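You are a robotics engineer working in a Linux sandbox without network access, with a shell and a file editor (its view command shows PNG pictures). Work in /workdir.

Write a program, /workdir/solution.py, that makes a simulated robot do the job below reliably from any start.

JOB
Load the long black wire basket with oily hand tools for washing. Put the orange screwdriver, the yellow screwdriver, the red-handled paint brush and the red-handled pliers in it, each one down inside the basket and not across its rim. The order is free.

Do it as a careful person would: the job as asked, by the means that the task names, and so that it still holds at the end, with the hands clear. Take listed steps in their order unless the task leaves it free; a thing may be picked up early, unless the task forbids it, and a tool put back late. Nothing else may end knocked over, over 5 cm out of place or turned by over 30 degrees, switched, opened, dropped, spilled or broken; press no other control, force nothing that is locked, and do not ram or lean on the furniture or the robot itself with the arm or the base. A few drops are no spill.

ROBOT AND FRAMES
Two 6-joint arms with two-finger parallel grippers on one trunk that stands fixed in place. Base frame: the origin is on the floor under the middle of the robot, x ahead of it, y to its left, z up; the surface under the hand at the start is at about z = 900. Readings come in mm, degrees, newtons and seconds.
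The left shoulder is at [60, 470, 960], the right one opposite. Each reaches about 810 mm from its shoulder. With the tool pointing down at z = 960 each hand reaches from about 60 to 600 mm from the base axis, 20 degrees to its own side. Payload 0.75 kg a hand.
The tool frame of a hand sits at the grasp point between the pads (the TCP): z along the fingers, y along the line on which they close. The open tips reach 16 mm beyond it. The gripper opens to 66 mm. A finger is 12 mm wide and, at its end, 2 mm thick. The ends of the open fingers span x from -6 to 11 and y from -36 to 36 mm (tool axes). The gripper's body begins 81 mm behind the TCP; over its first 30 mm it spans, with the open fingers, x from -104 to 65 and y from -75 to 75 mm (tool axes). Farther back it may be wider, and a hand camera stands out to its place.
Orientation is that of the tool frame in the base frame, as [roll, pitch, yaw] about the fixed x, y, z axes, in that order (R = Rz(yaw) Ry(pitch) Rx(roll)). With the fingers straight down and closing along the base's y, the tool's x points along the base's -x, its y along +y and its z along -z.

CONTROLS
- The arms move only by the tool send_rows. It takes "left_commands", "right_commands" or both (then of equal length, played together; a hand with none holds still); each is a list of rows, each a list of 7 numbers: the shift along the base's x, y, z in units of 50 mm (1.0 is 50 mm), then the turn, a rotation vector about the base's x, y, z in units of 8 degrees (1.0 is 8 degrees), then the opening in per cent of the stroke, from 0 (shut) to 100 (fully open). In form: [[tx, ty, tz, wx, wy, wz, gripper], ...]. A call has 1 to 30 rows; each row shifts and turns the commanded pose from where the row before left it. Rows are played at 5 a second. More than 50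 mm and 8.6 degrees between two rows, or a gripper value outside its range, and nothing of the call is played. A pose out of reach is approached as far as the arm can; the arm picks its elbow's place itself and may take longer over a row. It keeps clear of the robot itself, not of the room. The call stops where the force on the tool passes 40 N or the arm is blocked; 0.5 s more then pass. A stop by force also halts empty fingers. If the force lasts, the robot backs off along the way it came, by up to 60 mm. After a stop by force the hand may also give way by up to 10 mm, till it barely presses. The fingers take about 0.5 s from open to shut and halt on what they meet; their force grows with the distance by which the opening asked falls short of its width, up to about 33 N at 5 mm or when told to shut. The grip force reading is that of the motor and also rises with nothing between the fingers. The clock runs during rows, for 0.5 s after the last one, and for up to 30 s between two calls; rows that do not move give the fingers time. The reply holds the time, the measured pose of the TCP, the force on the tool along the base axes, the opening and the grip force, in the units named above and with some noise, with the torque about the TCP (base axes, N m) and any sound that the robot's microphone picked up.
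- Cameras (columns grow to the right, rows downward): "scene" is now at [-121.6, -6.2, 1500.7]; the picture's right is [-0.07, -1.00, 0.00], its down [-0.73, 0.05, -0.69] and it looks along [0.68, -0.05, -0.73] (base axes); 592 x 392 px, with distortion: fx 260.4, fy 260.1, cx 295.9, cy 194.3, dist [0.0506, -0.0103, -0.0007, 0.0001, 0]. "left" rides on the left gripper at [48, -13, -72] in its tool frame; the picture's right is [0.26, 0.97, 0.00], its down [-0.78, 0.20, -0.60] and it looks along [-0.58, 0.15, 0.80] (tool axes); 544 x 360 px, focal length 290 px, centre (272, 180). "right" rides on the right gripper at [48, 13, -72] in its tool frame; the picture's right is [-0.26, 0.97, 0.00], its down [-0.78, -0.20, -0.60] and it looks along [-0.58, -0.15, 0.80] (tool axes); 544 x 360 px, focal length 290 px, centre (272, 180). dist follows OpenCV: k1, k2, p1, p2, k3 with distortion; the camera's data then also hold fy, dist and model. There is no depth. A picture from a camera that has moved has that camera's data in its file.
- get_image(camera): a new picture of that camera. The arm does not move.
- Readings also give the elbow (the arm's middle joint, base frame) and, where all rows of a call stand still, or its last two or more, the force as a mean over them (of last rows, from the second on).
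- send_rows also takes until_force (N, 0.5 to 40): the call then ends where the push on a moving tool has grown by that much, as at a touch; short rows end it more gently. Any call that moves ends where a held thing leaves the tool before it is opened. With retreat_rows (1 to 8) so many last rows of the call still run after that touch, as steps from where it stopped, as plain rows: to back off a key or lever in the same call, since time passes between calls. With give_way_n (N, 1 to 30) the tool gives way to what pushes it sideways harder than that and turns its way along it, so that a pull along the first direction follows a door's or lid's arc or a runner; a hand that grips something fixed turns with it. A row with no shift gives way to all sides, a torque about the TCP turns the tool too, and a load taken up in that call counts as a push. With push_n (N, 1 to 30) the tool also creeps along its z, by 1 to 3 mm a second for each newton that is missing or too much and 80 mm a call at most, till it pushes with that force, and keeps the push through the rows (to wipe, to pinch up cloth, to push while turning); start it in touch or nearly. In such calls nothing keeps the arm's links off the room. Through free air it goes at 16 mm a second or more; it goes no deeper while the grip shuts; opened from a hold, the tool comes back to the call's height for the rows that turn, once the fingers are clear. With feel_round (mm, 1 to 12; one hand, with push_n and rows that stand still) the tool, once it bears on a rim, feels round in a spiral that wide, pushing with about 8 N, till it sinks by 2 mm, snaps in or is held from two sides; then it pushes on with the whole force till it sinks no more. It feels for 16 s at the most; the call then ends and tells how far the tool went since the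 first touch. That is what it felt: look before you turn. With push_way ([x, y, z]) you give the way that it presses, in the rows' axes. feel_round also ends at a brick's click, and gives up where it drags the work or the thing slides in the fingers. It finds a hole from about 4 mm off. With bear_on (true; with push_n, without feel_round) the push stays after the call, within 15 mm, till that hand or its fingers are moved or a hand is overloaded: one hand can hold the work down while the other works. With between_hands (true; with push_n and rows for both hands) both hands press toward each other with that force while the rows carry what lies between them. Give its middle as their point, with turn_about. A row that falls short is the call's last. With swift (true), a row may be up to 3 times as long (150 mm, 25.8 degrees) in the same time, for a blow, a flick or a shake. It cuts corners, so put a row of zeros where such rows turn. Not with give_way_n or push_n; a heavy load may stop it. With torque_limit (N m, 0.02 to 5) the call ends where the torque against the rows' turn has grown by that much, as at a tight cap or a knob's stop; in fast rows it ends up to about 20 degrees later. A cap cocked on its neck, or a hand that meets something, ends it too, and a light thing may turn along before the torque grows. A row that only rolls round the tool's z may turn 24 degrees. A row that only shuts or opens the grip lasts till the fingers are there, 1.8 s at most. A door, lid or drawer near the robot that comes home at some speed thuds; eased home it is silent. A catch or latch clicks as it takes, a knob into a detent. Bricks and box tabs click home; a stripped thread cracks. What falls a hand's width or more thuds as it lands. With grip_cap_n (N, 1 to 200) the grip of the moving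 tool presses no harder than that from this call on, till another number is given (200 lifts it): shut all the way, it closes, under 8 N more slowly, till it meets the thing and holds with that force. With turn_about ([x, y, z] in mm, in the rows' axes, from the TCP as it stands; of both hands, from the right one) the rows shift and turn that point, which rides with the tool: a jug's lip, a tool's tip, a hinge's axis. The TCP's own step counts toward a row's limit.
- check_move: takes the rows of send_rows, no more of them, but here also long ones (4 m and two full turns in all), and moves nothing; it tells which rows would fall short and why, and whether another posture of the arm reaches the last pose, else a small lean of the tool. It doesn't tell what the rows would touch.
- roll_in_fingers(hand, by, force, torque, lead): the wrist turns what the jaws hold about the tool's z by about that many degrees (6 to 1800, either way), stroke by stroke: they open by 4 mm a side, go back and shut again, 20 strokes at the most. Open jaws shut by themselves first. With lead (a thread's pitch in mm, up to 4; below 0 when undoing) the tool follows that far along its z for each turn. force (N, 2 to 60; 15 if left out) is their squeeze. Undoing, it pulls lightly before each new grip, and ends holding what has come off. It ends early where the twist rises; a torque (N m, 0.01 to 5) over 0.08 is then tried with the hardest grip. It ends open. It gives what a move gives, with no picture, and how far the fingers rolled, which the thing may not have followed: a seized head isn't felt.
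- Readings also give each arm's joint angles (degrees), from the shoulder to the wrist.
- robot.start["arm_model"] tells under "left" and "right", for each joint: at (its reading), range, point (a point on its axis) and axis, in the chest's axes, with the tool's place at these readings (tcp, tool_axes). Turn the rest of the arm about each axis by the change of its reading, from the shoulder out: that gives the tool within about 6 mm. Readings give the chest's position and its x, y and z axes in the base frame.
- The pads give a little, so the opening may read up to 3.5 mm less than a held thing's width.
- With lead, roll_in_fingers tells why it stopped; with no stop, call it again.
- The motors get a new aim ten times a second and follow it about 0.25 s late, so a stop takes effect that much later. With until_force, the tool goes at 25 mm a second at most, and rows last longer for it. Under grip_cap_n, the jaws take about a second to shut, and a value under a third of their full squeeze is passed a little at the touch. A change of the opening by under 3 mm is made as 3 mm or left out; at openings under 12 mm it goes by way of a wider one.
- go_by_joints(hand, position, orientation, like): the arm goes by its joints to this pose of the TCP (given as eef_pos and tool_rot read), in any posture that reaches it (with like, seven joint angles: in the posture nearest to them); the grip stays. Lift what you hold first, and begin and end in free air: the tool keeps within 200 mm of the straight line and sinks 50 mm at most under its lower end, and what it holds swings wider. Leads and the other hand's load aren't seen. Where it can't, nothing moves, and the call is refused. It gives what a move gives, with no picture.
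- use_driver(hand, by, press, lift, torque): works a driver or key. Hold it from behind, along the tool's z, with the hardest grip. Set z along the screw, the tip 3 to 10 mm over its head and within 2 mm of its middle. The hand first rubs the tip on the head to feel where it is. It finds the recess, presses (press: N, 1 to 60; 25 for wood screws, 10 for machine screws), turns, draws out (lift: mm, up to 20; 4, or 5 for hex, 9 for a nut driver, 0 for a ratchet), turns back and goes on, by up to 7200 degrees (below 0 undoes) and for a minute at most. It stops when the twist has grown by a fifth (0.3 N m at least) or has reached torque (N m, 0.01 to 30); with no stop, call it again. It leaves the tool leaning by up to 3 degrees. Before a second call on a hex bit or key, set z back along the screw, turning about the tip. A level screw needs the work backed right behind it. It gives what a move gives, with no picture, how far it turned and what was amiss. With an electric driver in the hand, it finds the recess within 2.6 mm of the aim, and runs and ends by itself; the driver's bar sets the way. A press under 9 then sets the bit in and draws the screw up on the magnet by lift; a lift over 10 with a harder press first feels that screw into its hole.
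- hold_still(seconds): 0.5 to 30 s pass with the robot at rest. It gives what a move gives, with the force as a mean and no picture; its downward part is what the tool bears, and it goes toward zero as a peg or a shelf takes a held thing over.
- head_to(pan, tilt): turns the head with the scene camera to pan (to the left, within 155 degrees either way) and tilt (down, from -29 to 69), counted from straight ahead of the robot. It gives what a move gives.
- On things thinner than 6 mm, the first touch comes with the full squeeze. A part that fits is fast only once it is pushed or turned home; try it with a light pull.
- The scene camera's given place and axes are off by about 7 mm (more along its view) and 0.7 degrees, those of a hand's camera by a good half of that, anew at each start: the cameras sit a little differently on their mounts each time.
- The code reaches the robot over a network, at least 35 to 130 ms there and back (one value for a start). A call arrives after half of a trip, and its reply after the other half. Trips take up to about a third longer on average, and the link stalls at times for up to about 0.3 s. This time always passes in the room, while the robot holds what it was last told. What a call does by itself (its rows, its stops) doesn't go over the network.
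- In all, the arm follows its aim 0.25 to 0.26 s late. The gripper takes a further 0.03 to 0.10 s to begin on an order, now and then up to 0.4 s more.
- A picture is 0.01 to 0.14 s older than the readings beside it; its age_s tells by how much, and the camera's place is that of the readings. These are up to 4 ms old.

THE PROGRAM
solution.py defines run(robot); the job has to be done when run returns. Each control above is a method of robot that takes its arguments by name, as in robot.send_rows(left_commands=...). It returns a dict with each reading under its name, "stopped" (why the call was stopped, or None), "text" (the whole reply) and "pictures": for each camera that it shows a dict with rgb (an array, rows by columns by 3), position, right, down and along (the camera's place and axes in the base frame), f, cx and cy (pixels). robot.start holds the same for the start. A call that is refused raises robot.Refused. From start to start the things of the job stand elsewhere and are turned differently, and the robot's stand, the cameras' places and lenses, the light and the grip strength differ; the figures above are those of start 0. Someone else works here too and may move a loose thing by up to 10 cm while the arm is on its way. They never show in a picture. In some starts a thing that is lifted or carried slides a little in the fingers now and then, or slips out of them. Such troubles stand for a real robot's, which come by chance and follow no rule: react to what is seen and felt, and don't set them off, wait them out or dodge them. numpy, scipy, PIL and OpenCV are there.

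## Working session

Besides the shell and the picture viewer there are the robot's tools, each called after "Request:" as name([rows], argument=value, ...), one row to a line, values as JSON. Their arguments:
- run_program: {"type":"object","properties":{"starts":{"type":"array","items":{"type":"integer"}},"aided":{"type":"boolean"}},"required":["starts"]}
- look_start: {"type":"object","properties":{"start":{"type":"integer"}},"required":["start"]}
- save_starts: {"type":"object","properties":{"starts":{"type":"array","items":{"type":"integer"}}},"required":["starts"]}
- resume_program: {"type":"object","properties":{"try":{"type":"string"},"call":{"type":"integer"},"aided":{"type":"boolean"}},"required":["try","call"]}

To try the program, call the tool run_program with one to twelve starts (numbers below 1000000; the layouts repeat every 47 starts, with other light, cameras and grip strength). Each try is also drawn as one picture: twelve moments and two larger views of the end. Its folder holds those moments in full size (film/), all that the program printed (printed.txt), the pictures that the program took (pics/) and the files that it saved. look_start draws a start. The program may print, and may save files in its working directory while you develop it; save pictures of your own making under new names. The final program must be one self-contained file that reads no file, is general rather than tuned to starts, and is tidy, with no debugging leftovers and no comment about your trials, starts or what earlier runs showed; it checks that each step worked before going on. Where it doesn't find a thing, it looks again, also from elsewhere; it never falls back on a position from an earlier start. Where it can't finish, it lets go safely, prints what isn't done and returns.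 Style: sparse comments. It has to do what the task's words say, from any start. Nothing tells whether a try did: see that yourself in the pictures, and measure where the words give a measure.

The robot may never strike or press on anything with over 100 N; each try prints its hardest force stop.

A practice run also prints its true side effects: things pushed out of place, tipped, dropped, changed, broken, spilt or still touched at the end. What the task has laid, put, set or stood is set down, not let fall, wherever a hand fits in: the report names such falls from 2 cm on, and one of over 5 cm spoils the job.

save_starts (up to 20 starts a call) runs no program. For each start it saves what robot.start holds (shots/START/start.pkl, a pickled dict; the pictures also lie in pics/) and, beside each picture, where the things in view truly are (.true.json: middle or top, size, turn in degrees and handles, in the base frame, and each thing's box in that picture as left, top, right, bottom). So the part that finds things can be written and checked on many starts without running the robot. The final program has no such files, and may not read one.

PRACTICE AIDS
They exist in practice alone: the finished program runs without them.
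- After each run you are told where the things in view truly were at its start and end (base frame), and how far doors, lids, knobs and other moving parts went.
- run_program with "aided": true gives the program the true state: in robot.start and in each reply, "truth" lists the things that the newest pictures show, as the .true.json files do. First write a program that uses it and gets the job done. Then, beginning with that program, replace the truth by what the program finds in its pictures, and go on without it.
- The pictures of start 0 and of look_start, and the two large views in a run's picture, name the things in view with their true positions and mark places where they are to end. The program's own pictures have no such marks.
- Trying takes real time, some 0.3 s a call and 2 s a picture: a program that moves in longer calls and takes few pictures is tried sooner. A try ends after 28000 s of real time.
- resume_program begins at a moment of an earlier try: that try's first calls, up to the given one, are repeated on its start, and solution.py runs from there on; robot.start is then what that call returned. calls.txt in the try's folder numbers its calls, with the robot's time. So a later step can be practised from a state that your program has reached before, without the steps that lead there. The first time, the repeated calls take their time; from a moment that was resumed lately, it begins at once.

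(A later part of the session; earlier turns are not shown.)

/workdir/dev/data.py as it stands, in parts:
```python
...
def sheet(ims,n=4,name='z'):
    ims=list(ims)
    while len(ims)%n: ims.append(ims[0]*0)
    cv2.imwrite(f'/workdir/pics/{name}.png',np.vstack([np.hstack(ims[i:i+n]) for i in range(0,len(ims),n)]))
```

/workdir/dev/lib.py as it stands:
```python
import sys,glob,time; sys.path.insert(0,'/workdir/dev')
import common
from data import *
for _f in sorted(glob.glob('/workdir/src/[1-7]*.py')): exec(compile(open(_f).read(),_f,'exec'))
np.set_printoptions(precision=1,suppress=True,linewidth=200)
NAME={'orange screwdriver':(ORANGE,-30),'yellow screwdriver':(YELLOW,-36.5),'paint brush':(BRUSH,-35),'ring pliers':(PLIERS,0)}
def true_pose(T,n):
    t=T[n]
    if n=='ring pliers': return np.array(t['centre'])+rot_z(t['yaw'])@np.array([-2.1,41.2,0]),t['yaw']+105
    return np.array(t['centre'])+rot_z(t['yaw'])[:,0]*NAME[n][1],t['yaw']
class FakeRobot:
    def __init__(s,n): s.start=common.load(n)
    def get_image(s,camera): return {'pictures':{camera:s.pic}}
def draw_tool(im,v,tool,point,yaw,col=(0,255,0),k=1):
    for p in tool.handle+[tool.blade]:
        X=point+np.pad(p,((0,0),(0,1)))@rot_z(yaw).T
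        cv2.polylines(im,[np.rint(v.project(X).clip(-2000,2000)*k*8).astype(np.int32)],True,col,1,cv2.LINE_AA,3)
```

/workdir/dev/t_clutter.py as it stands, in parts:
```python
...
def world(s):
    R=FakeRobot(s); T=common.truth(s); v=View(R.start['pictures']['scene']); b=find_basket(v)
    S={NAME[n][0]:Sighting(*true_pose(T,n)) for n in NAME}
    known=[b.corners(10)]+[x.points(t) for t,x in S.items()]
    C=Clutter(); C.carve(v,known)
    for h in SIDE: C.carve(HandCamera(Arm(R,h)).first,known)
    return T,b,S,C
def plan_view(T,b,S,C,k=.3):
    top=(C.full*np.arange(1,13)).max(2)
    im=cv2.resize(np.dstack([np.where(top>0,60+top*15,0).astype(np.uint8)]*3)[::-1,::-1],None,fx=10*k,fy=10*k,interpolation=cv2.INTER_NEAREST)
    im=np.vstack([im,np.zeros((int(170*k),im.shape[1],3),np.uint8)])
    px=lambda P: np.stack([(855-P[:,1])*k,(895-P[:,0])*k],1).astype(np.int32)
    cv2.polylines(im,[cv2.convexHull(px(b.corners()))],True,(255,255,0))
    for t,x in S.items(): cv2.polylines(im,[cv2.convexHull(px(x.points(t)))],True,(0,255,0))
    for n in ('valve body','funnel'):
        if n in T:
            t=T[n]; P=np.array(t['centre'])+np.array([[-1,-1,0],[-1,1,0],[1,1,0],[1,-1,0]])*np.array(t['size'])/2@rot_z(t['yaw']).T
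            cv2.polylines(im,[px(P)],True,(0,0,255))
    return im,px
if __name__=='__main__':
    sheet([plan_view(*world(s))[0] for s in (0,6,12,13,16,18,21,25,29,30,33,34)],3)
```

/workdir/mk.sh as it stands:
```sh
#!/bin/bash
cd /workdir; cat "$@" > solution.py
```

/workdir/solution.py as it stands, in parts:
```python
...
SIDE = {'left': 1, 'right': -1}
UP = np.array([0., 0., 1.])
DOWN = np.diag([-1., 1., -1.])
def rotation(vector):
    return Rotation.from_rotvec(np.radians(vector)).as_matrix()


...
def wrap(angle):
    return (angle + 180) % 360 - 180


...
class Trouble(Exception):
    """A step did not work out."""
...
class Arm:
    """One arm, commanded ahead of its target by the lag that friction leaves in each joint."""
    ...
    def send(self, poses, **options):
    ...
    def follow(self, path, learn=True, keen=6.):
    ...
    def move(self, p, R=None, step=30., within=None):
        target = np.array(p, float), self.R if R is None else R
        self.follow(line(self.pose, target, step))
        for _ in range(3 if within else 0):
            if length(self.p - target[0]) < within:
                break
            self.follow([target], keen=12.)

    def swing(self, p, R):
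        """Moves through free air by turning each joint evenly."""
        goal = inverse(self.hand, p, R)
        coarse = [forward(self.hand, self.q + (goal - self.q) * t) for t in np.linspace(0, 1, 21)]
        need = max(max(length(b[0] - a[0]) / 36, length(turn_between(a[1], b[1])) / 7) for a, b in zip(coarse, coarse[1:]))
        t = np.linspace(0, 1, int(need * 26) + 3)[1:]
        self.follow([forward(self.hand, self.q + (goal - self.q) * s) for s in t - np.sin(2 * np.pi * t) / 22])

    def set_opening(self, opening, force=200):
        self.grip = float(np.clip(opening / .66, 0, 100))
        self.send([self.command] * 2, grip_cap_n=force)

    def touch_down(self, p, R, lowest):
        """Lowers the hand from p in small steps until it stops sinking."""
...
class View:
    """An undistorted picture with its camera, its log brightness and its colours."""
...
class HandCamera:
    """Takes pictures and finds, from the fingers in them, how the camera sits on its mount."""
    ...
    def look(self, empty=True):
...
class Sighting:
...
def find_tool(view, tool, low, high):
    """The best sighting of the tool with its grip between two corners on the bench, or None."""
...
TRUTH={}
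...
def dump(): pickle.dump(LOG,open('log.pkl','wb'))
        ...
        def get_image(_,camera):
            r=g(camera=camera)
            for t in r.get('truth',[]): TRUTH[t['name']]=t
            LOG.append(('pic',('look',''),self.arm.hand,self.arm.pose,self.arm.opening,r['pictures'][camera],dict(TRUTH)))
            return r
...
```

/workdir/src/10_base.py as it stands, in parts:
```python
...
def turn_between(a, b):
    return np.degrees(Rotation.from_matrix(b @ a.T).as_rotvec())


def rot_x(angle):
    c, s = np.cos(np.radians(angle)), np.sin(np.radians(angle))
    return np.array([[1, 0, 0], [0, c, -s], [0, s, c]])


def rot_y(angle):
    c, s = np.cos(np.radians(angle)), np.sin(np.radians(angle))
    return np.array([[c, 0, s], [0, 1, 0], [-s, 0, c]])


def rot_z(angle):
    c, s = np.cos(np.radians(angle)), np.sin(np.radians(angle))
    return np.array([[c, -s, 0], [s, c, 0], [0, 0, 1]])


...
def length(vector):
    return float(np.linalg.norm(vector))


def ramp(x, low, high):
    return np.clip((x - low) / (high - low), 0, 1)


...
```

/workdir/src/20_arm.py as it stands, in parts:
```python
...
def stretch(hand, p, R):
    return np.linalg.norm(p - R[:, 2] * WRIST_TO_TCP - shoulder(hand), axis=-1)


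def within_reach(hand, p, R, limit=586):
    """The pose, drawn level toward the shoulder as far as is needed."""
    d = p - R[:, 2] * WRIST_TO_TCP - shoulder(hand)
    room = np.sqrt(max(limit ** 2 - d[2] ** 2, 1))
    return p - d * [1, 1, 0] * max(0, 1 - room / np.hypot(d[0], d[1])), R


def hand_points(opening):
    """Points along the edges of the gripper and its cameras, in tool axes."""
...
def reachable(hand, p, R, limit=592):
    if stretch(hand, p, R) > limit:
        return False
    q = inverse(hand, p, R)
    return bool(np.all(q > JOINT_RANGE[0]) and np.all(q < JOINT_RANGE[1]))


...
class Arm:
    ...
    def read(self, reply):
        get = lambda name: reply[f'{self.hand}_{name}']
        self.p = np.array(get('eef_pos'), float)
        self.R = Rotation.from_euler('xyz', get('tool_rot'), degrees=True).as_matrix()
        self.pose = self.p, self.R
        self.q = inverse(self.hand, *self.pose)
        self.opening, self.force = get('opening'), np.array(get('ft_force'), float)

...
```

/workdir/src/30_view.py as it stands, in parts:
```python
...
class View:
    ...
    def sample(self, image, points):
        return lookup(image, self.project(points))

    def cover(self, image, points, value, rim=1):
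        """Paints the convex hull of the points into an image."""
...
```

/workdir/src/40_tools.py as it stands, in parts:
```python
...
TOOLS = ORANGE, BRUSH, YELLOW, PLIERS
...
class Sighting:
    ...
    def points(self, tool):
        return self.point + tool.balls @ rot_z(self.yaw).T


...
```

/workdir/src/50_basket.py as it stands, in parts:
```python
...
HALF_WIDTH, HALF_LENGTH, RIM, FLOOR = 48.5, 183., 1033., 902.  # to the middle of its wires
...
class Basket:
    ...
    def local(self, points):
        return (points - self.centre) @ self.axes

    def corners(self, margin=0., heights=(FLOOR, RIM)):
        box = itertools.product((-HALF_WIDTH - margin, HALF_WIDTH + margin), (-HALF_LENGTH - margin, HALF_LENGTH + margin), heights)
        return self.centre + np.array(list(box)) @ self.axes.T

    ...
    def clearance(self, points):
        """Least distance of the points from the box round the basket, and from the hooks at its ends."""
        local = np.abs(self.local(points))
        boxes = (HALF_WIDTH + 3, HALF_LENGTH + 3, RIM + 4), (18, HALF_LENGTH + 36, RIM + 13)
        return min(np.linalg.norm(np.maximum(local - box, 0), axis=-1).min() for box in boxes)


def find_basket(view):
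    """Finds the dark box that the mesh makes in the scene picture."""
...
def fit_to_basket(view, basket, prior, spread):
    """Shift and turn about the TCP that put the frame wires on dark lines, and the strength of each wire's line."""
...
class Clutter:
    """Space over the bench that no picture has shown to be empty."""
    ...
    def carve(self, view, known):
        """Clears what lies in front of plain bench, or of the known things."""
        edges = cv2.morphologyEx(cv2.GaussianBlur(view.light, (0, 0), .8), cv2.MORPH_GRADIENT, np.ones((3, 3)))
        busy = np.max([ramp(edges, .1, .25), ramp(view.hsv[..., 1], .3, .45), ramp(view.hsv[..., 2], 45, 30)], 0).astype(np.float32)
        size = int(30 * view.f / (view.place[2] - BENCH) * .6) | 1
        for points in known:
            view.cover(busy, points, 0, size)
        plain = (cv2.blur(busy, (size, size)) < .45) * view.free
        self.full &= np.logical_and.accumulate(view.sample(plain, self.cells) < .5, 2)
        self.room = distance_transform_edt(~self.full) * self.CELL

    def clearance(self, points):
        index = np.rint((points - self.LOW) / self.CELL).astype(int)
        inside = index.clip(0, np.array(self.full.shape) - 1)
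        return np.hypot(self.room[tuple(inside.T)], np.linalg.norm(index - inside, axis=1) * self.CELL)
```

View /workdir/pics/z.png

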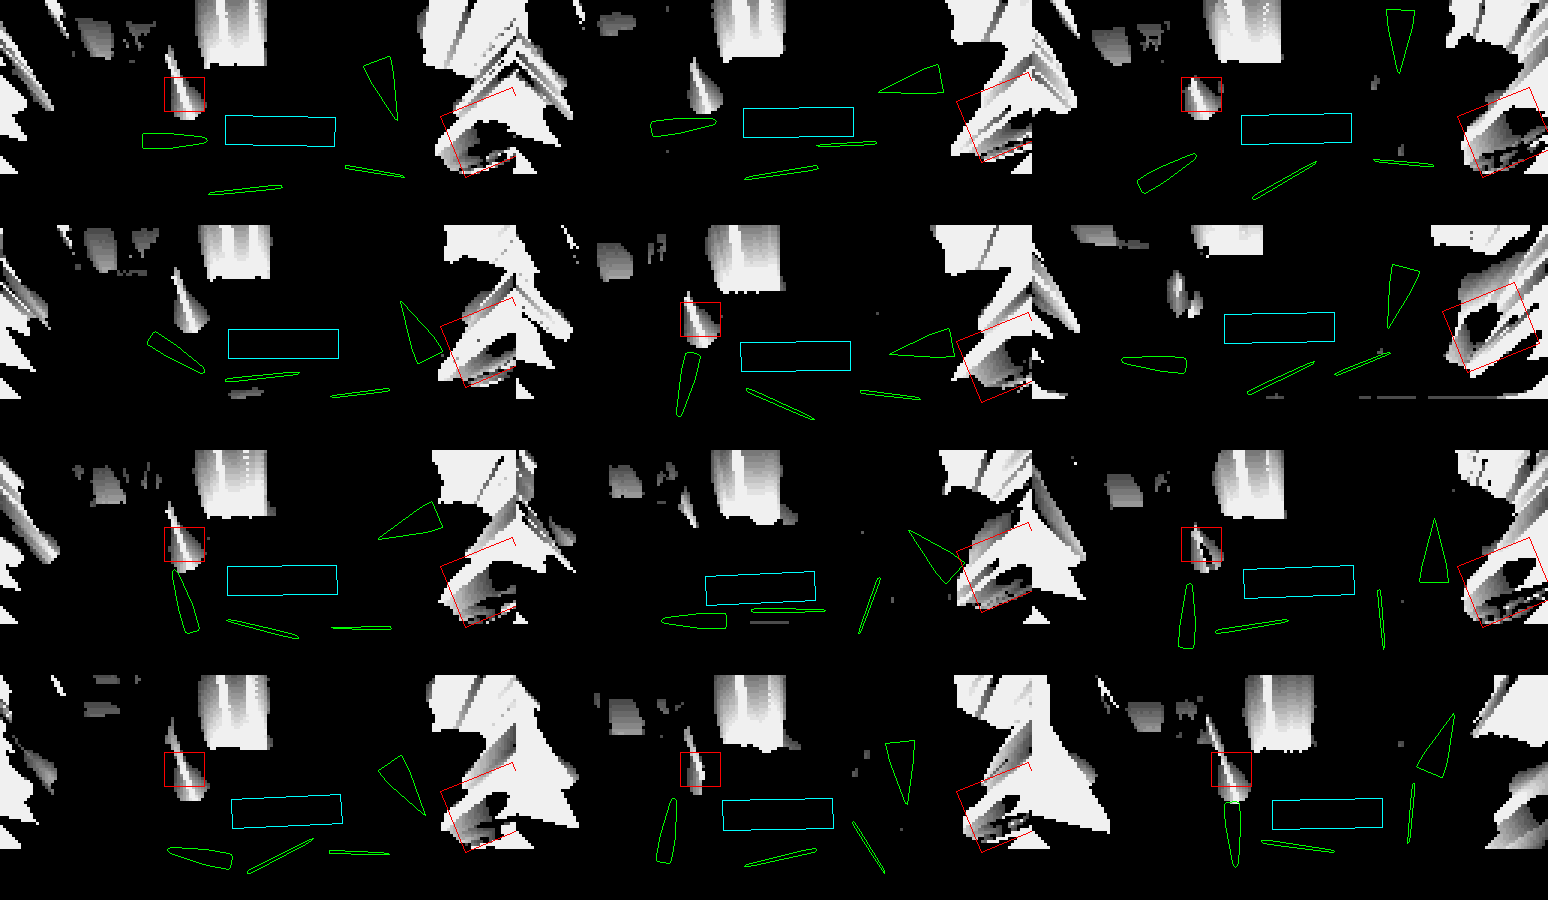

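```bash
cd /workdir && python3 - <<'E'
p='src/50_basket.py'; s=open(p).read()
s=s.replace('''        self.full &= np.logical_and.accumulate(view.sample(plain, self.cells) < .5, 2)
        self.room = distance_transform_edt(~self.full) * self.CELL
''','''        self.full &= view.sample(plain, self.cells) < .5
        standing = np.logical_and.accumulate(self.full, 2) & self.full[..., :5].all(2, keepdims=True)
        overhang = distance_transform_edt(~standing, (self.CELL, self.CELL, 2 * self.CELL)) < 55
        self.room = distance_transform_edt(~(self.full & overhang), self.CELL)
''')
open(p,'w').write(s)
p='dev/t_clutter.py'; s=open(p).read()
s=s.replace("C.full*np","(C.room==0)*np")
open(p,'w').write(s)
E
cat > src/60_plan.py <<'E'


# ---------------------------------------------------------------- planning

GAP, RELEASE = 16., 9.  # how much wider than the handle the fingers open to take it and to let it go


@dataclass
class Hold:
    """A way to hold a tool: the hand's place and axes in the tool's frame."""
    hand: str
    tool: Tool
    place: np.ndarray
    axes: np.ndarray
    effort: float = 0.

    def pose(self, point, axes):
        return point + axes @ self.place, axes @ self.axes

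    def above(self, sighting, height):
        """The hand's pose, drawn back along its fingers until it is so much higher than where it grips."""
        p, R = self.pose(sighting.point, rot_z(sighting.yaw))
        return within_reach(self.hand, p + R[:, 2] * height / R[2, 2], R, 598 if height < 20 else 590)

    def load(self):
        return (self.tool.balls - self.place) @ self.axes

    def like(self, other):
        return self.hand == other.hand and length(self.place - other.place) < 15 and length(turn_between(self.axes, other.axes)) < 15


@dataclass
class Drop:
    cost: float
    hover: tuple
    release: tuple


def holds(hand, tool):
    for (x, y, way), flip, tilt, lean in itertools.product(tool.grips, (0, 180), range(-33, 45, 11), np.linspace(-1, 1, 5) * tool.lean):
        axes = rot_z(way + flip) @ rot_x(lean) @ rot_y(-tilt) @ DOWN
        lowest = (hand_points(tool.width + GAP) @ axes[2]).min()
        grip = np.array([x, y, 0]) - 2.5 * axes[:, 0]
        place = grip + axes[:, 2] * (-tool.height - lowest - grip[2]) / axes[2, 2]
        yield Hold(hand, tool, place, axes, (tilt / 9) ** 2 + 30 * (lean / tool.lean) ** 2 + 3 * max(0, tilt - 22))


def pick_cost(hold, sighting, basket, clutter):
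    p, R = hold.pose(sighting.point, rot_z(sighting.yaw))
    if not reachable(hold.hand, p, R, 597) or not all(reachable(hold.hand, *hold.above(sighting, h), 597) for h in (45, 165)):
        return np.inf
    cost = hold.effort + max(0, stretch(hold.hand, p, R) - 560) ** 2 / 20
    body, load = hand_points(hold.tool.width + GAP), hold.load()
    poses = [hold.above(sighting, h) for h in (0, 30, 60, 90, 120)]
    body, load = (np.vstack([p + points @ R.T for p, R in path]) for points, path in ((body, poses), (load, poses[2:])))
    crowding = ramp(clutter.clearance(np.vstack([body, load])), 45, 0) ** 2
    return cost + 100 * crowding.max() + 4 * crowding.sum() + max(0, 22 - basket.clearance(body)) ** 2 / 2 + 200 * (basket.clearance(body) < 3)


def ground(points, side, end):
    """Height of the basket under points given in its own frame, with margins to its walls."""
    x, y = np.abs(points[..., 0]), np.abs(points[..., 1])
    inside = (x < HALF_WIDTH - 2.5 - side) & (y < HALF_LENGTH - 2.5 - end)
    hook = (x < 28) & (y > HALF_LENGTH - 2.5 - end)
    return np.where(inside, FLOOR + 20, np.where(hook, RIM + 20, RIM + 10))


def plan_drop(hold, basket):
    """The best way to bring the tool low into the basket with the hand clear of its rim, or None."""
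    tool, hand = hold.tool, hold.hand
    body = hold.place + hand_points(tool.width + RELEASE) @ hold.axes.T
    slants = np.array([[0, SIDE[hand] * s, 1] for s in (0, .5, 1.)])
    heights = np.arange(0, 121, 20.)
    found = []
    for heading, pitch, roll in itertools.product((90, -90), range(-40, 41, 10), range(-60, 61, 10)):
        A = rot_z(heading) @ rot_y(pitch) @ rot_x(roll)
        R = basket.axes @ A @ hold.axes
        balls = tool.balls @ A.T
        low, high = (balls - tool.radii[:, None]).min(0), (balls + tool.radii[:, None]).max(0)
        margin = HALF_WIDTH - 2.5 - (high[0] - low[0]) / 2
        if margin < 4 or R[2, 2] > -.45 or not reachable(hand, *within_reach(hand, basket.centre + RIM * UP, R)):
            continue
        xs = np.unique(np.array([0, np.sign(R[0, 2]) * max(0, margin - 20)])) - (low[0] + high[0]) / 2
        ys = np.linspace(-HALF_LENGTH + 30 - low[1], HALF_LENGTH - 30 - high[1], 4)
        spots, ways = (np.array(a) for a in zip(*itertools.product([(x, y, 0) for x in xs for y in ys], slants)))
        path = spots[:, None, None] + (ways[:, None] * heights[:, None])[:, :, None]
        hand_at, tool_at = path + body @ A.T, path + balls
        z = np.maximum((ground(hand_at, 4, 14) - hand_at[..., 2]).max((1, 2)), (ground(tool_at, 0, 22) + tool.radii - tool_at[..., 2]).max((1, 2)))
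        rise = np.maximum(TRAVEL - z - min(low[2], (body @ A[2]).min()), 10)
        release = basket.centre + (spots + z[:, None] * UP + A @ hold.place) @ basket.axes.T
        hover = release + rise[:, None] * ways @ basket.axes.T
        strain = np.maximum(stretch(hand, release, R), stretch(hand, hover, R))
        by_wall = np.where(np.abs(spots[:, :1] + balls[:, 0]) > 27, balls[:, 2] + tool.radii, -999).max(1)
        cost = (z + tool.balance * A[2, 0] - FLOOR + .4 * (z + low[2] - FLOOR) + 2 * np.maximum(0, z + by_wall - RIM + 15)
                + .5 * max(0, 18 - margin) ** 2 + np.maximum(0, strain - 560) ** 2 / 25 + 20 * (1 + R[2, 2]) + 4 * np.abs(ways[:, 1]))
        found += [Drop(cost[i], (hover[i], R), (release[i], R)) for i in np.flatnonzero((strain < 588) & (z + low[2] < RIM - 25))]
    found.sort(key=lambda drop: drop.cost)
    return next((drop for drop in found if reachable(hand, *drop.hover) and reachable(hand, *drop.release)), None)


def plan_pick(tool, sighting, basket, clutter, failed=()):
    options = [(pick_cost(hold, sighting, basket, clutter) + 60 * sum(map(hold.like, failed)), hold) for hand in SIDE for hold in holds(hand, tool)]
    options.sort(key=lambda option: option[0])
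    best, chosen = np.inf, None
    for cost, hold in options[:24]:
        if cost + 70 < best:
            drop = plan_drop(hold, basket)
            total = cost + min(drop.cost if drop else np.inf, 400)
            if total < best:
                best, chosen = total, hold
    return chosen
E
cat > dev/t_plan.py <<'E'
exec(open('/workdir/dev/t_clutter.py').read().replace("__name__=='__main__'","0"))
def describe(h):
    G=h.axes; tilt=-np.degrees(np.arcsin(G[2,0]/np.hypot(G[2,0],G[2,2]))); lean=np.degrees(np.arcsin(G[2,1]/1))
    return '%s t%3.0f l%3.0f %s'%(h.hand[0],tilt,lean,'+' if G[0,0]>0 else '-')
def describe_drop(h,d,b):
    if d is None: return 'NONE'
    p,R=d.release; A=R@h.axes.T; o=p-A@h.place; L=b.axes.T@A
    balls=b.local(o+h.tool.balls@A.T)
    return 'c%3.0f z%4.0f com%4.0f low%4.0f pit%3.0f rol%3.0f m%2.0f s%3.0f'%(d.cost,p[2],o[2]+h.tool.balance*A[2,0],(balls[:,2]-h.tool.radii).min(),-np.degrees(np.arcsin(A[2,0])),np.degrees(np.arctan2(A[2,1],A[2,2])),46-(abs(balls[:,0])+h.tool.radii).max(),max(stretch(h.hand,*d.hover),stretch(h.hand,*d.release)))
if __name__=='__main__':
  for s in eval(sys.argv[1]):
    T,b,S,C=world(s)
    for t in TOOLS:
        if len(sys.argv)>2 and t.name[:2] not in sys.argv[2]: continue
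        t0=time.time(); h=plan_pick(t,S[t],b,C); dt=time.time()-t0
        if h is None: print(s,t.name,'NO PICK'); continue
        print('%2d'%s,t.name[:3],describe(h),'pc%3.0f s%3.0f'%(pick_cost(h,S[t],b,C),stretch(h.hand,*h.above(S[t],0))),'|',describe_drop(h,plan_drop(h,b),b),'%.1fs'%dt,flush=True)
E
export OMP_NUM_THREADS=1; (python3 dev/t_plan.py '(0,2,12,13)' > /tmp/p1 & python3 dev/t_plan.py '(18,25,28,8)' > /tmp/p2; wait); cat /tmp/p1 /tmp/p2
```

```text
 0 ora r t-22 l  0 + pc  6 s472 | c124 z1006 com1005 low 925 pit 30 rol-10 m20 s574 3.9s
 0 pai l t 33 l  7 + pc157 s385 | c198 z1059 com1038 low 996 pit 20 rol-10 m20 s580 3.0s
 0 yel r t-22 l  0 + pc  7 s370 | c126 z1004 com 996 low 949 pit 20 rol -0 m34 s575 4.0s
 0 pli r t -0 l  5 - pc  8 s556 | c169 z1060 com1028 low 981 pit -0 rol-60 m16 s512 1.1s
 2 ora l t-11 l 15 + pc  9 s551 | c145 z1014 com1010 low 982 pit-10 rol 30 m20 s565 3.8s
 2 pai l t-33 l  0 + pc 44 s265 | c102 z 985 com 971 low 951 pit 10 rol -0 m20 s574 0.9s
 2 yel r t -0 l  0 + pc  0 s351 | c206 z1054 com1056 low1004 pit-40 rol-30 m34 s570 3.9s
 2 pli r t -0 l  5 - pc 15 s572 | c201 z1069 com1054 low 957 pit-30 rol-60 m16 s578 1.0s
12 ora r t 11 l  0 + pc  1 s559 | c147 z1018 com1019 low 950 pit-40 rol-10 m20 s572 4.1s
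12 pai l t 22 l  0 + pc  6 s285 | c128 z1034 com1005 low 933 pit 40 rol  0 m20 s560 4.2s
12 yel r t -0 l  0 - pc  0 s332 | c150 z1013 com1009 low 989 pit-10 rol-20 m20 s572 4.3s
12 pli r t 44 l 10 + pc174 s592 | c168 z1059 com1045 low 938 pit-40 rol 60 m16 s540 0.3s
13 ora r t 11 l-30 + pc 31 s511 | c134 z1014 com1007 low 937 pit-40 rol-40 m20 s574 3.5s
13 pai l t-33 l 14 + pc 79 s439 | c157 z1045 com1022 low 964 pit 20 rol 60 m20 s569 1.8s
13 yel r t -0 l  0 - pc  0 s332 | c143 z1007 com1003 low 994 pit -0 rol-20 m20 s558 4.3s
13 pli r t-22 l  0 - pc 23 s551 | c195 z1074 com1059 low 963 pit-30 rol-60 m16 s531 1.0s
18 ora l t-33 l  0 + pc 13 s429 | c170 z1023 com1023 low 969 pit 20 rol 30 m20 s580 3.2s
18 pai l t 22 l  0 - pc  6 s420 | c148 z1053 com1024 low 941 pit 40 rol 50 m20 s560 4.1s
18 yel r t 22 l  0 - pc  6 s488 | c191 z1060 com1054 low 969 pit 40 rol-60 m36 s564 3.7s
18 pli r t-33 l -5 - pc 21 s537 | c184 z1061 com1051 low 943 pit-40 rol 60 m16 s570 0.9s
25 ora l t -0 l 30 - pc423 s547 | c128 z1011 com1002 low 960 pit-20 rol-20 m20 s565 3.8s
25 pai l t-22 l  0 + pc  6 s315 | c 77 z 974 com 960 low 939 pit 10 rol -0 m20 s560 1.8s
25 yel r t -0 l  0 + pc  0 s409 | c155 z1017 com1016 low 985 pit-20 rol-20 m20 s571 4.1s
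25 pli r t-33 l -5 - pc 54 s540 | c218 z1054 com1079 low 971 pit-40 rol 60 m16 s569 1.0s
28 ora r t 11 l  0 - pc  1 s546 | c121 z1007 com1008 low 928 pit 30 rol-10 m20 s556 4.5s
28 pai l t-33 l  7 + pc 21 s436 | c223 z1058 com1044 low1004 pit 10 rol 60 m32 s586 4.3s
28 yel r t 22 l-10 + pc 13 s276 | c121 z1007 com1000 low 958 pit-30 rol-10 m34 s564 4.0s
28 pli r t 22 l  0 - pc 18 s489 | c130 z1047 com1004 low 951 pit 30 rol-60 m16 s506 1.0s
 8 ora r t -0 l  0 - pc  0 s541 | c147 z1020 com1019 low 963 pit-30 rol-10 m20 s564 4.1s
 8 pai l t-33 l  0 + pc 16 s393 | c140 z1050 com1019 low 936 pit 40 rol 50 m20 s565 4.0s
 8 yel r t -0 l  0 + pc  0 s362 | c143 z1012 com1009 low 989 pit-10 rol-20 m20 s562 4.1s
 8 pli r t-11 l 10 - pc 39 s572 | c161 z1057 com1033 low 951 pit-20 rol-60 m16 s557 1.0s
```

```bash
cd /workdir && cat > src/70_job.py <<'E'


# ---------------------------------------------------------------- the job

AREA = np.array([170, -750]), np.array([850, 700])
HAND_ERROR = np.array([12, 14, 7, 3.5, 3.5, 4.5])  # how far a hand may be from where it reads: shift and turn


class Job:
    def __init__(self, robot):
        self.robot = robot
        self.arms = {hand: Arm(robot, hand) for hand in SIDE}
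        self.cameras = {hand: HandCamera(arm) for hand, arm in self.arms.items()}
        self.clutter = Clutter()
        self.basket = None
        for arm in self.arms.values():
            self.park(arm)
        view = self.survey()
        sightings = {tool: find_tool(view, tool, *AREA) for tool in TOOLS}
        known = [self.basket.corners(10)] + [s.points(tool) for tool, s in sightings.items() if s]
        for picture in (view, *(camera.first for camera in self.cameras.values())):
            self.clutter.carve(picture, known)

    def park(self, arm):
        arm.swing(np.array([200, 600 * SIDE[arm.hand], 1180.]), rot_z(40 * SIDE[arm.hand]) @ DOWN)

    def survey(self):
        """Takes a scene picture and updates the basket's place."""
        view = View(self.robot.get_image(camera='scene')['pictures']['scene'])
        for arm in self.arms.values():
            view.cover(view.free, arm.p + hand_points(66) @ arm.R.T, 0, 5)
            if len(arm.load):
                view.cover(view.free, arm.p + arm.load @ arm.R.T, 0, 9)
        found = find_basket(view)
        if self.basket is None or length(found.centre - self.basket.centre) > 10 or abs(found.yaw - self.basket.yaw) > 3:
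            self.basket = found
        return view

    def sight(self, hold, lead, reach=130):
        view = self.cameras[hold.hand].look()
        seen = find_tool(view, hold.tool, lead.point[:2] - reach, lead.point[:2] + reach)
        return seen if seen and seen.match > .6 and seen.seen > .2 else None

    def approach(self, tool, lead, failed):
        """Brings a hand over the tool, and plans anew as long as it turns out to lie elsewhere."""
        for _ in range(4):
            hold = plan_pick(tool, lead, self.basket, self.clutter, failed)
            if hold is None:
                raise Trouble('it is out of reach')
            arm = self.arms[hold.hand]
            for other in self.arms.values():
                if other is not arm and other.p[0] > 260:
                    self.park(other)
            arm.set_opening(66)
            arm.swing(*hold.above(lead, 165))
            seen = self.sight(hold, lead)
            if seen is None:
                raise Trouble('it was not seen from above')
            if length(seen.point - lead.point) < 45 and abs(wrap(seen.yaw - lead.yaw)) < 20:
                return hold, seen
            lead = seen
        raise Trouble('it was seen in a new place each time')

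    def grasp(self, hold, seen):
        arm, tool = self.arms[hold.hand], hold.tool
        for height in (70, 35, 14):
            arm.move(*hold.above(seen, height), step=20, within=1.5)
            last, seen = seen, self.sight(hold, seen, 40)
            if seen is None or length(seen.point - last.point) > 30 or abs(wrap(seen.yaw - last.yaw)) > 15:
                raise Trouble('it is no longer under the hand')
            if height == 35:
                arm.set_opening(tool.width + GAP)
        p, R = hold.above(seen, 12)
        arm.move(p, R, within=1.)
        arm.touch_down(p, R, p[2] - 40)
        view = self.cameras[arm.hand].look()
        arm.set_opening(0)
        arm.set_opening(0)
        if abs(arm.opening - tool.width + 1) > 6:
            raise Trouble(f'the fingers shut to {arm.opening:.0f} mm')
        arm.load = hold.load()
        p, R = arm.pose
        arm.follow([within_reach(arm.hand, p + R[:, 2] * h / R[2, 2], R, 592) for h in np.cumsum([4, 6, 8, 10, 12, 15, 18, 20, 20, 20, 20])])

    def locate_hand(self, arm, prior, spread):
        view = self.cameras[arm.hand].look(empty=not len(arm.load))
        R = view.axes @ self.cameras[arm.hand].axes.T
        for ball in arm.load:
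            view.cover(view.free, view.tcp + (ball + 13 * np.vstack([np.eye(3), -np.eye(3)])) @ R.T, 0, 3)
        return fit_to_basket(view, self.basket, prior, spread)

    def put_in(self, hold):
        arm = self.arms[hold.hand]
        for _ in range(4):
            basket = self.basket
            drop = plan_drop(hold, basket)
            if drop is None:
                raise Trouble('the basket is out of reach')
            arm.swing(*drop.hover)
            self.survey()
            if self.basket is basket:
                break
        (top, R), (bottom, _) = drop.hover, drop.release
        aim = lambda share: (top + (bottom - top) * share - fix[:3], rotation(-fix[3:]) @ R)
        fix = np.zeros(6)
        for share, spread in ((0, HAND_ERROR), (.5, HAND_ERROR / 2), (1, HAND_ERROR / 3)):
            fix, wires = self.locate_hand(arm, fix, spread)
            arm.move(*aim(share), step=12, within=1.5)
        arm.set_opening(hold.tool.width + RELEASE)
        arm.load = arm.load[:0]
        arm.send([arm.command] * 3)
        arm.move(*aim(0), step=15)
        self.cameras[arm.hand].look()

    def load(self, tool):
        view = self.survey()
        lead = find_tool(view, tool, *AREA)
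        hold, seen = self.approach(tool, lead, [])
        self.grasp(hold, seen)
        self.put_in(hold)
        self.park(self.arms[hold.hand])

    def recover(self):
        for arm in self.arms.values():
            arm.load = arm.load[:0]
            arm.set_opening(max(arm.opening + 10, 30))
            if arm.p[2] < TRAVEL + 20:
                arm.move(*within_reach(arm.hand, arm.p + arm.R[:, 2] * (TRAVEL + 20 - arm.p[2]) / arm.R[2, 2], arm.R), step=15)
            self.park(arm)


def run(robot):
    job = Job(robot)
    for tool in TOOLS:
        for _ in range(2):
            try:
                job.load(tool)
                break
            except Trouble as trouble:
                print(f'{tool.name}: {trouble}')
                job.recover()
E
cat > dev/devlib.py <<'E'


import pickle,time,traceback
np.set_printoptions(precision=1,suppress=True,linewidth=200)
LOG=[];TRUTH={};NOTES=open('notes.txt','w')
TNAME={'pliers':'ring pliers'}
def note(*a): print(*a,file=NOTES,flush=True)
class Spy:
    def __init__(s,robot): s.r=robot; s.start=robot.start; s.Refused=robot.Refused; s.n=0; s.t=0; s.take(robot.start)
    def take(s,r):
        s.t=r.get('t',s.t)
        for t in r.get('truth',[]): TRUTH[t['name']]=dict(t,t=s.t)
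    def __getattr__(s,name):
        def call(**k):
            r=getattr(s.r,name)(**k); s.n+=1; s.take(r)
            if name=='get_image': s.pic=r['pictures'][k['camera']]
            if r.get('stopped'): note('   STOP call',s.n,r['stopped'])
            return r
        return call
def fmt(x):
    if isinstance(x,Sighting): return 'S(%s %.0f seen %.2f m %.2f f %.2f)'%(x.point.round(),x.yaw,x.seen,x.match,x.fill)
    if isinstance(x,Hold):
        G=x.axes; return 'H(%s %s t%.0f l%.0f %s)'%(x.hand,x.tool.name[:3],-np.degrees(np.arcsin(G[2,0]/np.hypot(G[2,0],G[2,2]))),np.degrees(np.arcsin(G[2,1])),'+' if G[0,0]>0 else '-')
    if isinstance(x,Drop): return 'D(c%.0f %s->%s z%s)'%(x.cost,x.hover[0].round(),x.release[0].round(),(x.release[1][:,2]*10).round())
    if isinstance(x,Basket): return 'B(%s %.1f %.2f)'%(x.centre[:2].round(),x.yaw,x.score)
    if isinstance(x,(tuple,list)): return ' '.join(map(fmt,x))
    if isinstance(x,View): return ''
    return str(x)
def truth_of(tool):
    t=TRUTH.get(TNAME.get(tool.name,tool.name))
    return t and 'T(%s yaw %.0f tilt %.0f z %s)'%(t['centre'],t['yaw'],t['tilt'],t['foot_top_z'])
CUR={}
def trace(owner,name,extra=None):
    f=getattr(owner,name) if owner else globals()[name]
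    def g(*a,**k):
        for x in a:
            if isinstance(x,Hold): CUR['hold']=x
        r=f(*a,**k); note('%3d %4.0fs'%(SPY.n,SPY.t),name,fmt(r) if r is not None else '-',extra(*a) if extra else ''); return r
    setattr(owner,name,g) if owner else globals().__setitem__(name,g)
_look=HandCamera.look
def _looklog(self,*a,**k):
    v=_look(self,*a,**k); A=self.arm
    LOG.append(dict(kind='hand',n=SPY.n,hand=A.hand,pose=A.pose,opening=A.opening,pic=SPY.pic,truth=dict(TRUTH),shift=self.SHIFTS[self.votes.argmax()],load=A.load.copy(),
                    hold=CUR.get('hold') and (CUR['hold'].tool.name,CUR['hold'].place,CUR['hold'].axes),basket=CUR.get('job') and (CUR['job'].basket.centre,CUR['job'].basket.yaw),by=traceback.extract_stack()[-2].name))
    return v
HandCamera.look=_looklog
_survey=Job.survey
def _surveylog(self,*a,**k):
    CUR['job']=self; v=_survey(self,*a,**k)
    LOG.append(dict(kind='scene',n=SPY.n,pic=SPY.pic,truth=dict(TRUTH),free=v.free>.5)); return v
Job.survey=_surveylog
arm_state=lambda A:'p%s op %.1f F%s'%(A.p.round(),A.opening,A.force.round())
trace(None,'find_basket'); trace(None,'plan_pick',lambda t,s,*a:fmt(s)); trace(Job,'sight'); trace(Arm,'touch_down',lambda A,p,*a:arm_state(A)+' exp %.0f'%(p[2]-12))
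trace(Job,'grasp',lambda j,h,*a:arm_state(j.arms[h.hand])); trace(Job,'locate_hand',lambda j,A,*a:arm_state(A)+' '+str(truth_of(CUR['hold'].tool)))
trace(Job,'put_in',lambda j,h,*a:fmt(CUR.get('drop'))+' '+str(truth_of(h.tool)))
_pd=plan_drop
def plan_drop(*a,**k): CUR['drop']=_pd(*a,**k); return CUR['drop']
_run=run
def run(robot):
    global SPY
    SPY=Spy(robot)
    try: _run(SPY)
    finally: pickle.dump(LOG,open('log.pkl','wb'))
E
./mk.sh src/*.py dev/devlib.py; python3 -c "import ast;ast.parse(open('/workdir/solution.py').read())"
```

```text
(no output)
```

Request:
run_program(starts=[0], aided=true)

```text
start 0: the program ran to its end; ended at 370 s after 218 calls; force stops 0; side effects: none; picture: runs/012_start0/film.png
truly, at the start (base frame, mm): orange screwdriver middle [261.0, 33.0, 920.0], turned 96.0 degrees; mesh basket top [445.0, -80.0, 905.0], turned -90.0 degrees; yellow screwdriver middle [323.0, -393.0, 913.0], turned -100.0 degrees; paint brush middle [426.0, 271.0, 908.0], turned 91.0 degrees; ring pliers middle [599.0, -441.0, 906.0], turned 94.0 degrees; hex key middle [404.0, -434.0, 902.0], turned -175.0 degrees; shift solenoid middle [472.0, -660.0, 1011.0], turned -158.0 degrees; shift solenoid middle [486.0, -692.0, 1011.0], turned -158.0 degrees; shift solenoid middle [496.0, -720.0, 1011.0], turned -158.0 degrees; shift solenoid middle [506.0, -751.0, 1011.0], turned -158.0 degrees; valve body middle [454.0, -775.0, 1010.0], turned -158.0 degrees; clutch drum middle [421.0, -759.0, 940.0], turned -90.0 degrees; pliers handle middle [609.0, -393.0, 906.0], turned to -0.0 degrees (shut 0.0, open 24.0); shift solenoid middle [518.0, -782.0, 1011.0], turned -158.0 degrees; funnel middle [580.0, 240.0, 962.0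], turned -90.0 degrees; spacer sleeve middle [609.0, -323.0, 903.0], turned -90.0 degrees
truly, at the end (base frame, mm): orange screwdriver middle [256.0, 32.0, 920.0], turned 98.0 degrees; mesh basket top [445.0, -80.0, 905.0], turned -90.0 degrees; yellow screwdriver middle [436.0, -95.0, 911.0], turned 92.0 degrees; paint brush middle [426.0, 271.0, 908.0], turned 91.0 degrees; ring pliers middle [462.0, -96.0, 914.0], turned -169.0 degrees; shift solenoid middle [472.0, -660.0, 1011.0], turned -158.0 degrees; shift solenoid middle [486.0, -692.0, 1011.0], turned -158.0 degrees; valve body middle [454.0, -775.0, 1010.0], turned -158.0 degrees; shift solenoid middle [496.0, -720.0, 1011.0], turned -158.0 degrees; clutch drum middle [421.0, -759.0, 940.0], turned -90.0 degrees; shift solenoid middle [506.0, -751.0, 1011.0], turned -158.0 degrees; shift solenoid middle [518.0, -782.0, 1011.0], turned -158.0 degrees
truly, parts that move: pliers handle turns from 0 (shut) to 24 (open) degrees: -0 at the start, -0 to 3.6 on the way, 3.6 at the end; bath heat key slides from 0 (shut) to 2 (open) mm: -0 at the start, -0 to -0 on the way, -0 at the end; bath start key slides from 0 (shut) to 2 (open) mm: -0 at the start, -0 to -0 on the way, -0 at the end; tester on key slides from 0 (shut) to 2 (open) mm: -0 at the start, -0 to -0 on the way, -0 at the end; test key slides from 0 (shut) to 2 (open) mm: -0 at the start, -0 to -0 on the way, -0 at the end
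orange screwdriver: it is no longer under the hand
orange screwdriver: it is no longer under the hand
paint brush: it is no longer under the hand
paint brush: it is no longer under the hand
yellow screwdriver: it is no longer under the hand
```

```bash
cd /workdir && cut -c1-210 runs/012_start0/notes.txt; cat > dev/logsheet.py <<'E'
import sys,glob,pickle,cv2,numpy as np
sys.path.insert(0,'/workdir/dev'); from data import sheet
L=pickle.load(open(sorted(glob.glob(f'/workdir/runs/{sys.argv[1]}*/log.pkl'))[0],'rb'))
sel=eval(sys.argv[2]) if len(sys.argv)>2 else None
ims=[]
for e in L:
    if callable(sel) and not sel(e) or not callable(sel) and sel is not None and e['n'] not in sel: continue
    im=e['pic']['rgb'][:,:,::-1]
    if e['kind']=='scene': im=im[50:290,115:478]
    im=cv2.resize(im,(408,270),interpolation=cv2.INTER_AREA); cv2.putText(im,'%d %s'%(e['n'],e.get('by','')),(4,262),0,.55,(0,255,255),2); ims.append(im)
sheet(ims[:20],4)
E
python3 dev/logsheet.py 012 "lambda e:e['kind']=='hand'"
```

```text
  3    6s find_basket B([459. -79.] -1.4 0.48) 
  4    6s find_basket B([458. -78.] -1.9 0.47) 
  4    6s plan_pick H(right ora t-22 l0 +) S([274.   2. 917.] 97 seen 1.00 m 0.39 f 0.66)
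  8   22s sight S([254.   2. 911.] 96 seen 0.89 m 0.72 f 0.61) 
 13   27s sight S([262.  -2. 915.] 95 seen 0.93 m 0.89 f 0.73) 
 18   31s sight S([264.  -3. 916.] 95 seen 0.92 m 0.70 f 0.63) 
 22   34s sight - 
 29   48s find_basket B([458. -78.] -1.9 0.48) 
 29   48s plan_pick H(right ora t-22 l0 +) S([268.   2. 917.] 101 seen 1.00 m 0.37 f 0.66)
 33   63s sight S([249.   2. 912.] 98 seen 0.90 m 0.72 f 0.58) 
 38   67s sight S([258.  -3. 915.] 97 seen 0.97 m 0.88 f 0.74) 
 41   69s sight S([259.  -4. 915.] 97 seen 1.00 m 0.73 f 0.64) 
 44   72s sight - 
 51   86s find_basket B([458. -78.] -1.9 0.48) 
 51   86s plan_pick H(left pai t22 l14 +) S([436. 230. 909.] 90 seen 1.00 m 0.46 f 0.67)
 54   97s sight S([425. 263. 914.] 89 seen 0.51 m 0.99 f 0.46) 
 56   99s sight S([427. 226. 893.] 88 seen 1.00 m 0.67 f 0.60) 
 62  112s find_basket B([457. -77.] -2.2 0.48) 
 62  112s plan_pick H(left pai t22 l14 +) S([436. 231. 909.] 90 seen 1.00 m 0.46 f 0.67)
 65  123s sight S([426. 262. 913.] 89 seen 0.50 m 0.98 f 0.45) 
 70  128s sight S([422. 253. 913.] 89 seen 0.83 m 0.90 f 0.58) 
 75  132s sight S([427. 222. 896.] 88 seen 1.00 m 0.67 f 0.57) 
 81  145s find_basket B([456. -76.] -1.9 0.48) 
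 81  145s plan_pick H(right yel t-22 l-10 +) S([ 335. -347.  912.] 261 seen 1.00 m 0.72 f 0.71)
 84  156s sight S([ 327. -307.  915.] 79 seen 0.81 m 0.93 f 0.65) 
 84  156s plan_pick H(right yel t-22 l0 +) S([ 327. -307.  915.] 79 seen 0.81 m 0.93 f 0.65)
 88  170s sight S([ 327. -342.  919.] 260 seen 0.74 m 0.99 f 0.65) 
 88  170s plan_pick H(right yel t-22 l-10 +) S([ 327. -342.  919.] 260 seen 0.74 m 0.99 f 0.65)
 92  184s sight S([ 318. -355.  912.] 259 seen 0.81 m 0.96 f 0.62) 
 97  188s sight S([ 323. -355.  905.] 257 seen 1.00 m 0.84 f 0.46) 
101  192s sight S([ 325. -356.  906.] 258 seen 1.00 m 0.66 f 0.46) 
106  196s sight - 
112  208s find_basket B([458. -78.] -1.9 0.47) 
112  208s plan_pick H(right yel t-22 l-10 +) S([ 335. -347.  912.] 261 seen 1.00 m 0.71 f 0.70)
115  220s sight S([ 327. -307.  915.] 79 seen 0.81 m 0.91 f 0.66) 
115  220s plan_pick H(right yel t-22 l0 +) S([ 327. -307.  915.] 79 seen 0.81 m 0.91 f 0.66)
119  234s sight S([ 327. -342.  919.] 261 seen 0.74 m 0.99 f 0.66) 
119  234s plan_pick H(right yel t-22 l-10 +) S([ 327. -342.  919.] 261 seen 0.74 m 0.99 f 0.66)
123  248s sight S([ 318. -355.  913.] 259 seen 0.81 m 0.95 f 0.62) 
128  253s sight S([ 323. -356.  906.] 257 seen 1.00 m 0.85 f 0.48) 
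130  254s sight S([ 325. -356.  905.] 258 seen 1.00 m 0.64 f 0.45) 
134  258s sight S([ 327. -356.  904.] 258 seen 1.00 m 0.60 f 0.43) 
143  266s touch_down - p[ 326. -346.  917.] op 36.3 F[-0.  2. 12.] exp 912
147  271s grasp - p[ 310. -280. 1068.] op 19.9 F[ -9. -12.  -9.]
150  279s find_basket B([460. -79.] -1.4 0.48) 
151  279s locate_hand [11.5 -0.5 -2.8 -2.9 -1.8 -1.4] [164.5   0.   82.8   0.   87.5   0.   45.5   0. ] p[ 471. -242. 1116.] op 19.1 F[-20. -12. -16.] T([477.0, -196.0, 1093.0] yaw 86 tilt 28 z [1045.0, 1141.0]
156  284s locate_hand [12.4  0.1 -2.4 -3.2 -1.7 -1.8] [120.5  40.3  86.9   0.   55.5   0.   18.9   0. ] p[ 456. -244. 1126.] op 19.1 F[ 1.  2. -6.] T([460.0, -197.0, 1106.0] yaw 88 tilt 23 z [1066.0, 1146.0])
159  287s locate_hand [13.3  0.  -3.  -2.5 -1.8 -1.1] [164.6 111.6 152.9   0.    0.    0.    0.    0. ] p[ 455. -189. 1066.] op 19.1 F[-6. -4.  0.] T([459.0, -141.0, 1047.0] yaw 89 tilt 22 z [1008.0, 1086.0])
167  297s put_in - D(c120 [ 467. -245. 1121.]->[ 470. -133. 1009.] z[  2.   0. -10.]) T([456.0, -92.0, 914.0] yaw 94 tilt 90 z [904.0, 924.0])
169  303s find_basket B([459. -79.] -0.9 0.48) 
169  303s plan_pick H(right pli t-0 l5 -) S([ 557. -439.  907.] 199 seen 1.00 m 0.69 f 0.56)
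172  312s sight S([ 550. -436.  906.] 201 seen 0.26 m 0.82 f 0.15) 
177  317s sight S([ 551. -446.  901.] 203 seen 0.45 m 0.69 f 0.30) 
182  320s sight S([ 550. -447.  901.] 202 seen 0.46 m 0.63 f 0.30) 
188  326s sight S([ 551. -449.  900.] 202 seen 0.41 m 0.68 f 0.29) 
196  332s touch_down - p[ 589. -400.  917.] op 29.2 F[14.  2. 13.] exp 911
200  338s grasp - p[ 574. -392. 1070.] op 11.7 F[-15.  -3. -13.]
203  349s find_basket B([458. -80.] 1.2 0.41) 
204  349s locate_hand [12.7 -0.4  2.9  0.5 -1.1  0. ] [  0.  105.9   0.   35.3   0.    0.    0.    0. ] p[ 459. -139. 1134.] op 11.7 F[13. 18.  5.] T([448.0, -119.0, 1101.0] yaw -44 tilt 64 z [1038.0, 1164.0])
207  352s locate_hand [12.7 -0.4  2.8  0.5 -1.3  0.2] [  0.  100.9   0.   85.9   0.    0.    0.    0. ] p[ 451. -138. 1140.] op 11.7 F[-10. -16. -11.] T([442.0, -118.0, 1106.0] yaw -46 tilt 65 z [1044.0, 1168.0
210  355s locate_hand [12.6 -0.4  2.9  0.4 -1.1  0.3] [  0.  124.8   0.   87.6   0.    0.    0.    0. ] p[ 451. -139. 1097.] op 11.7 F[-10. -17.  -9.] T([442.0, -118.0, 1064.0] yaw -46 tilt 64 z [1002.0, 1126.0
216  361s put_in - D(c169 [ 463. -139. 1143.]->[ 463. -139. 1060.] z[ 8. -1. -6.]) T([462.0, -96.0, 914.0] yaw -169 tilt 170 z [900.0, 929.0])
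```

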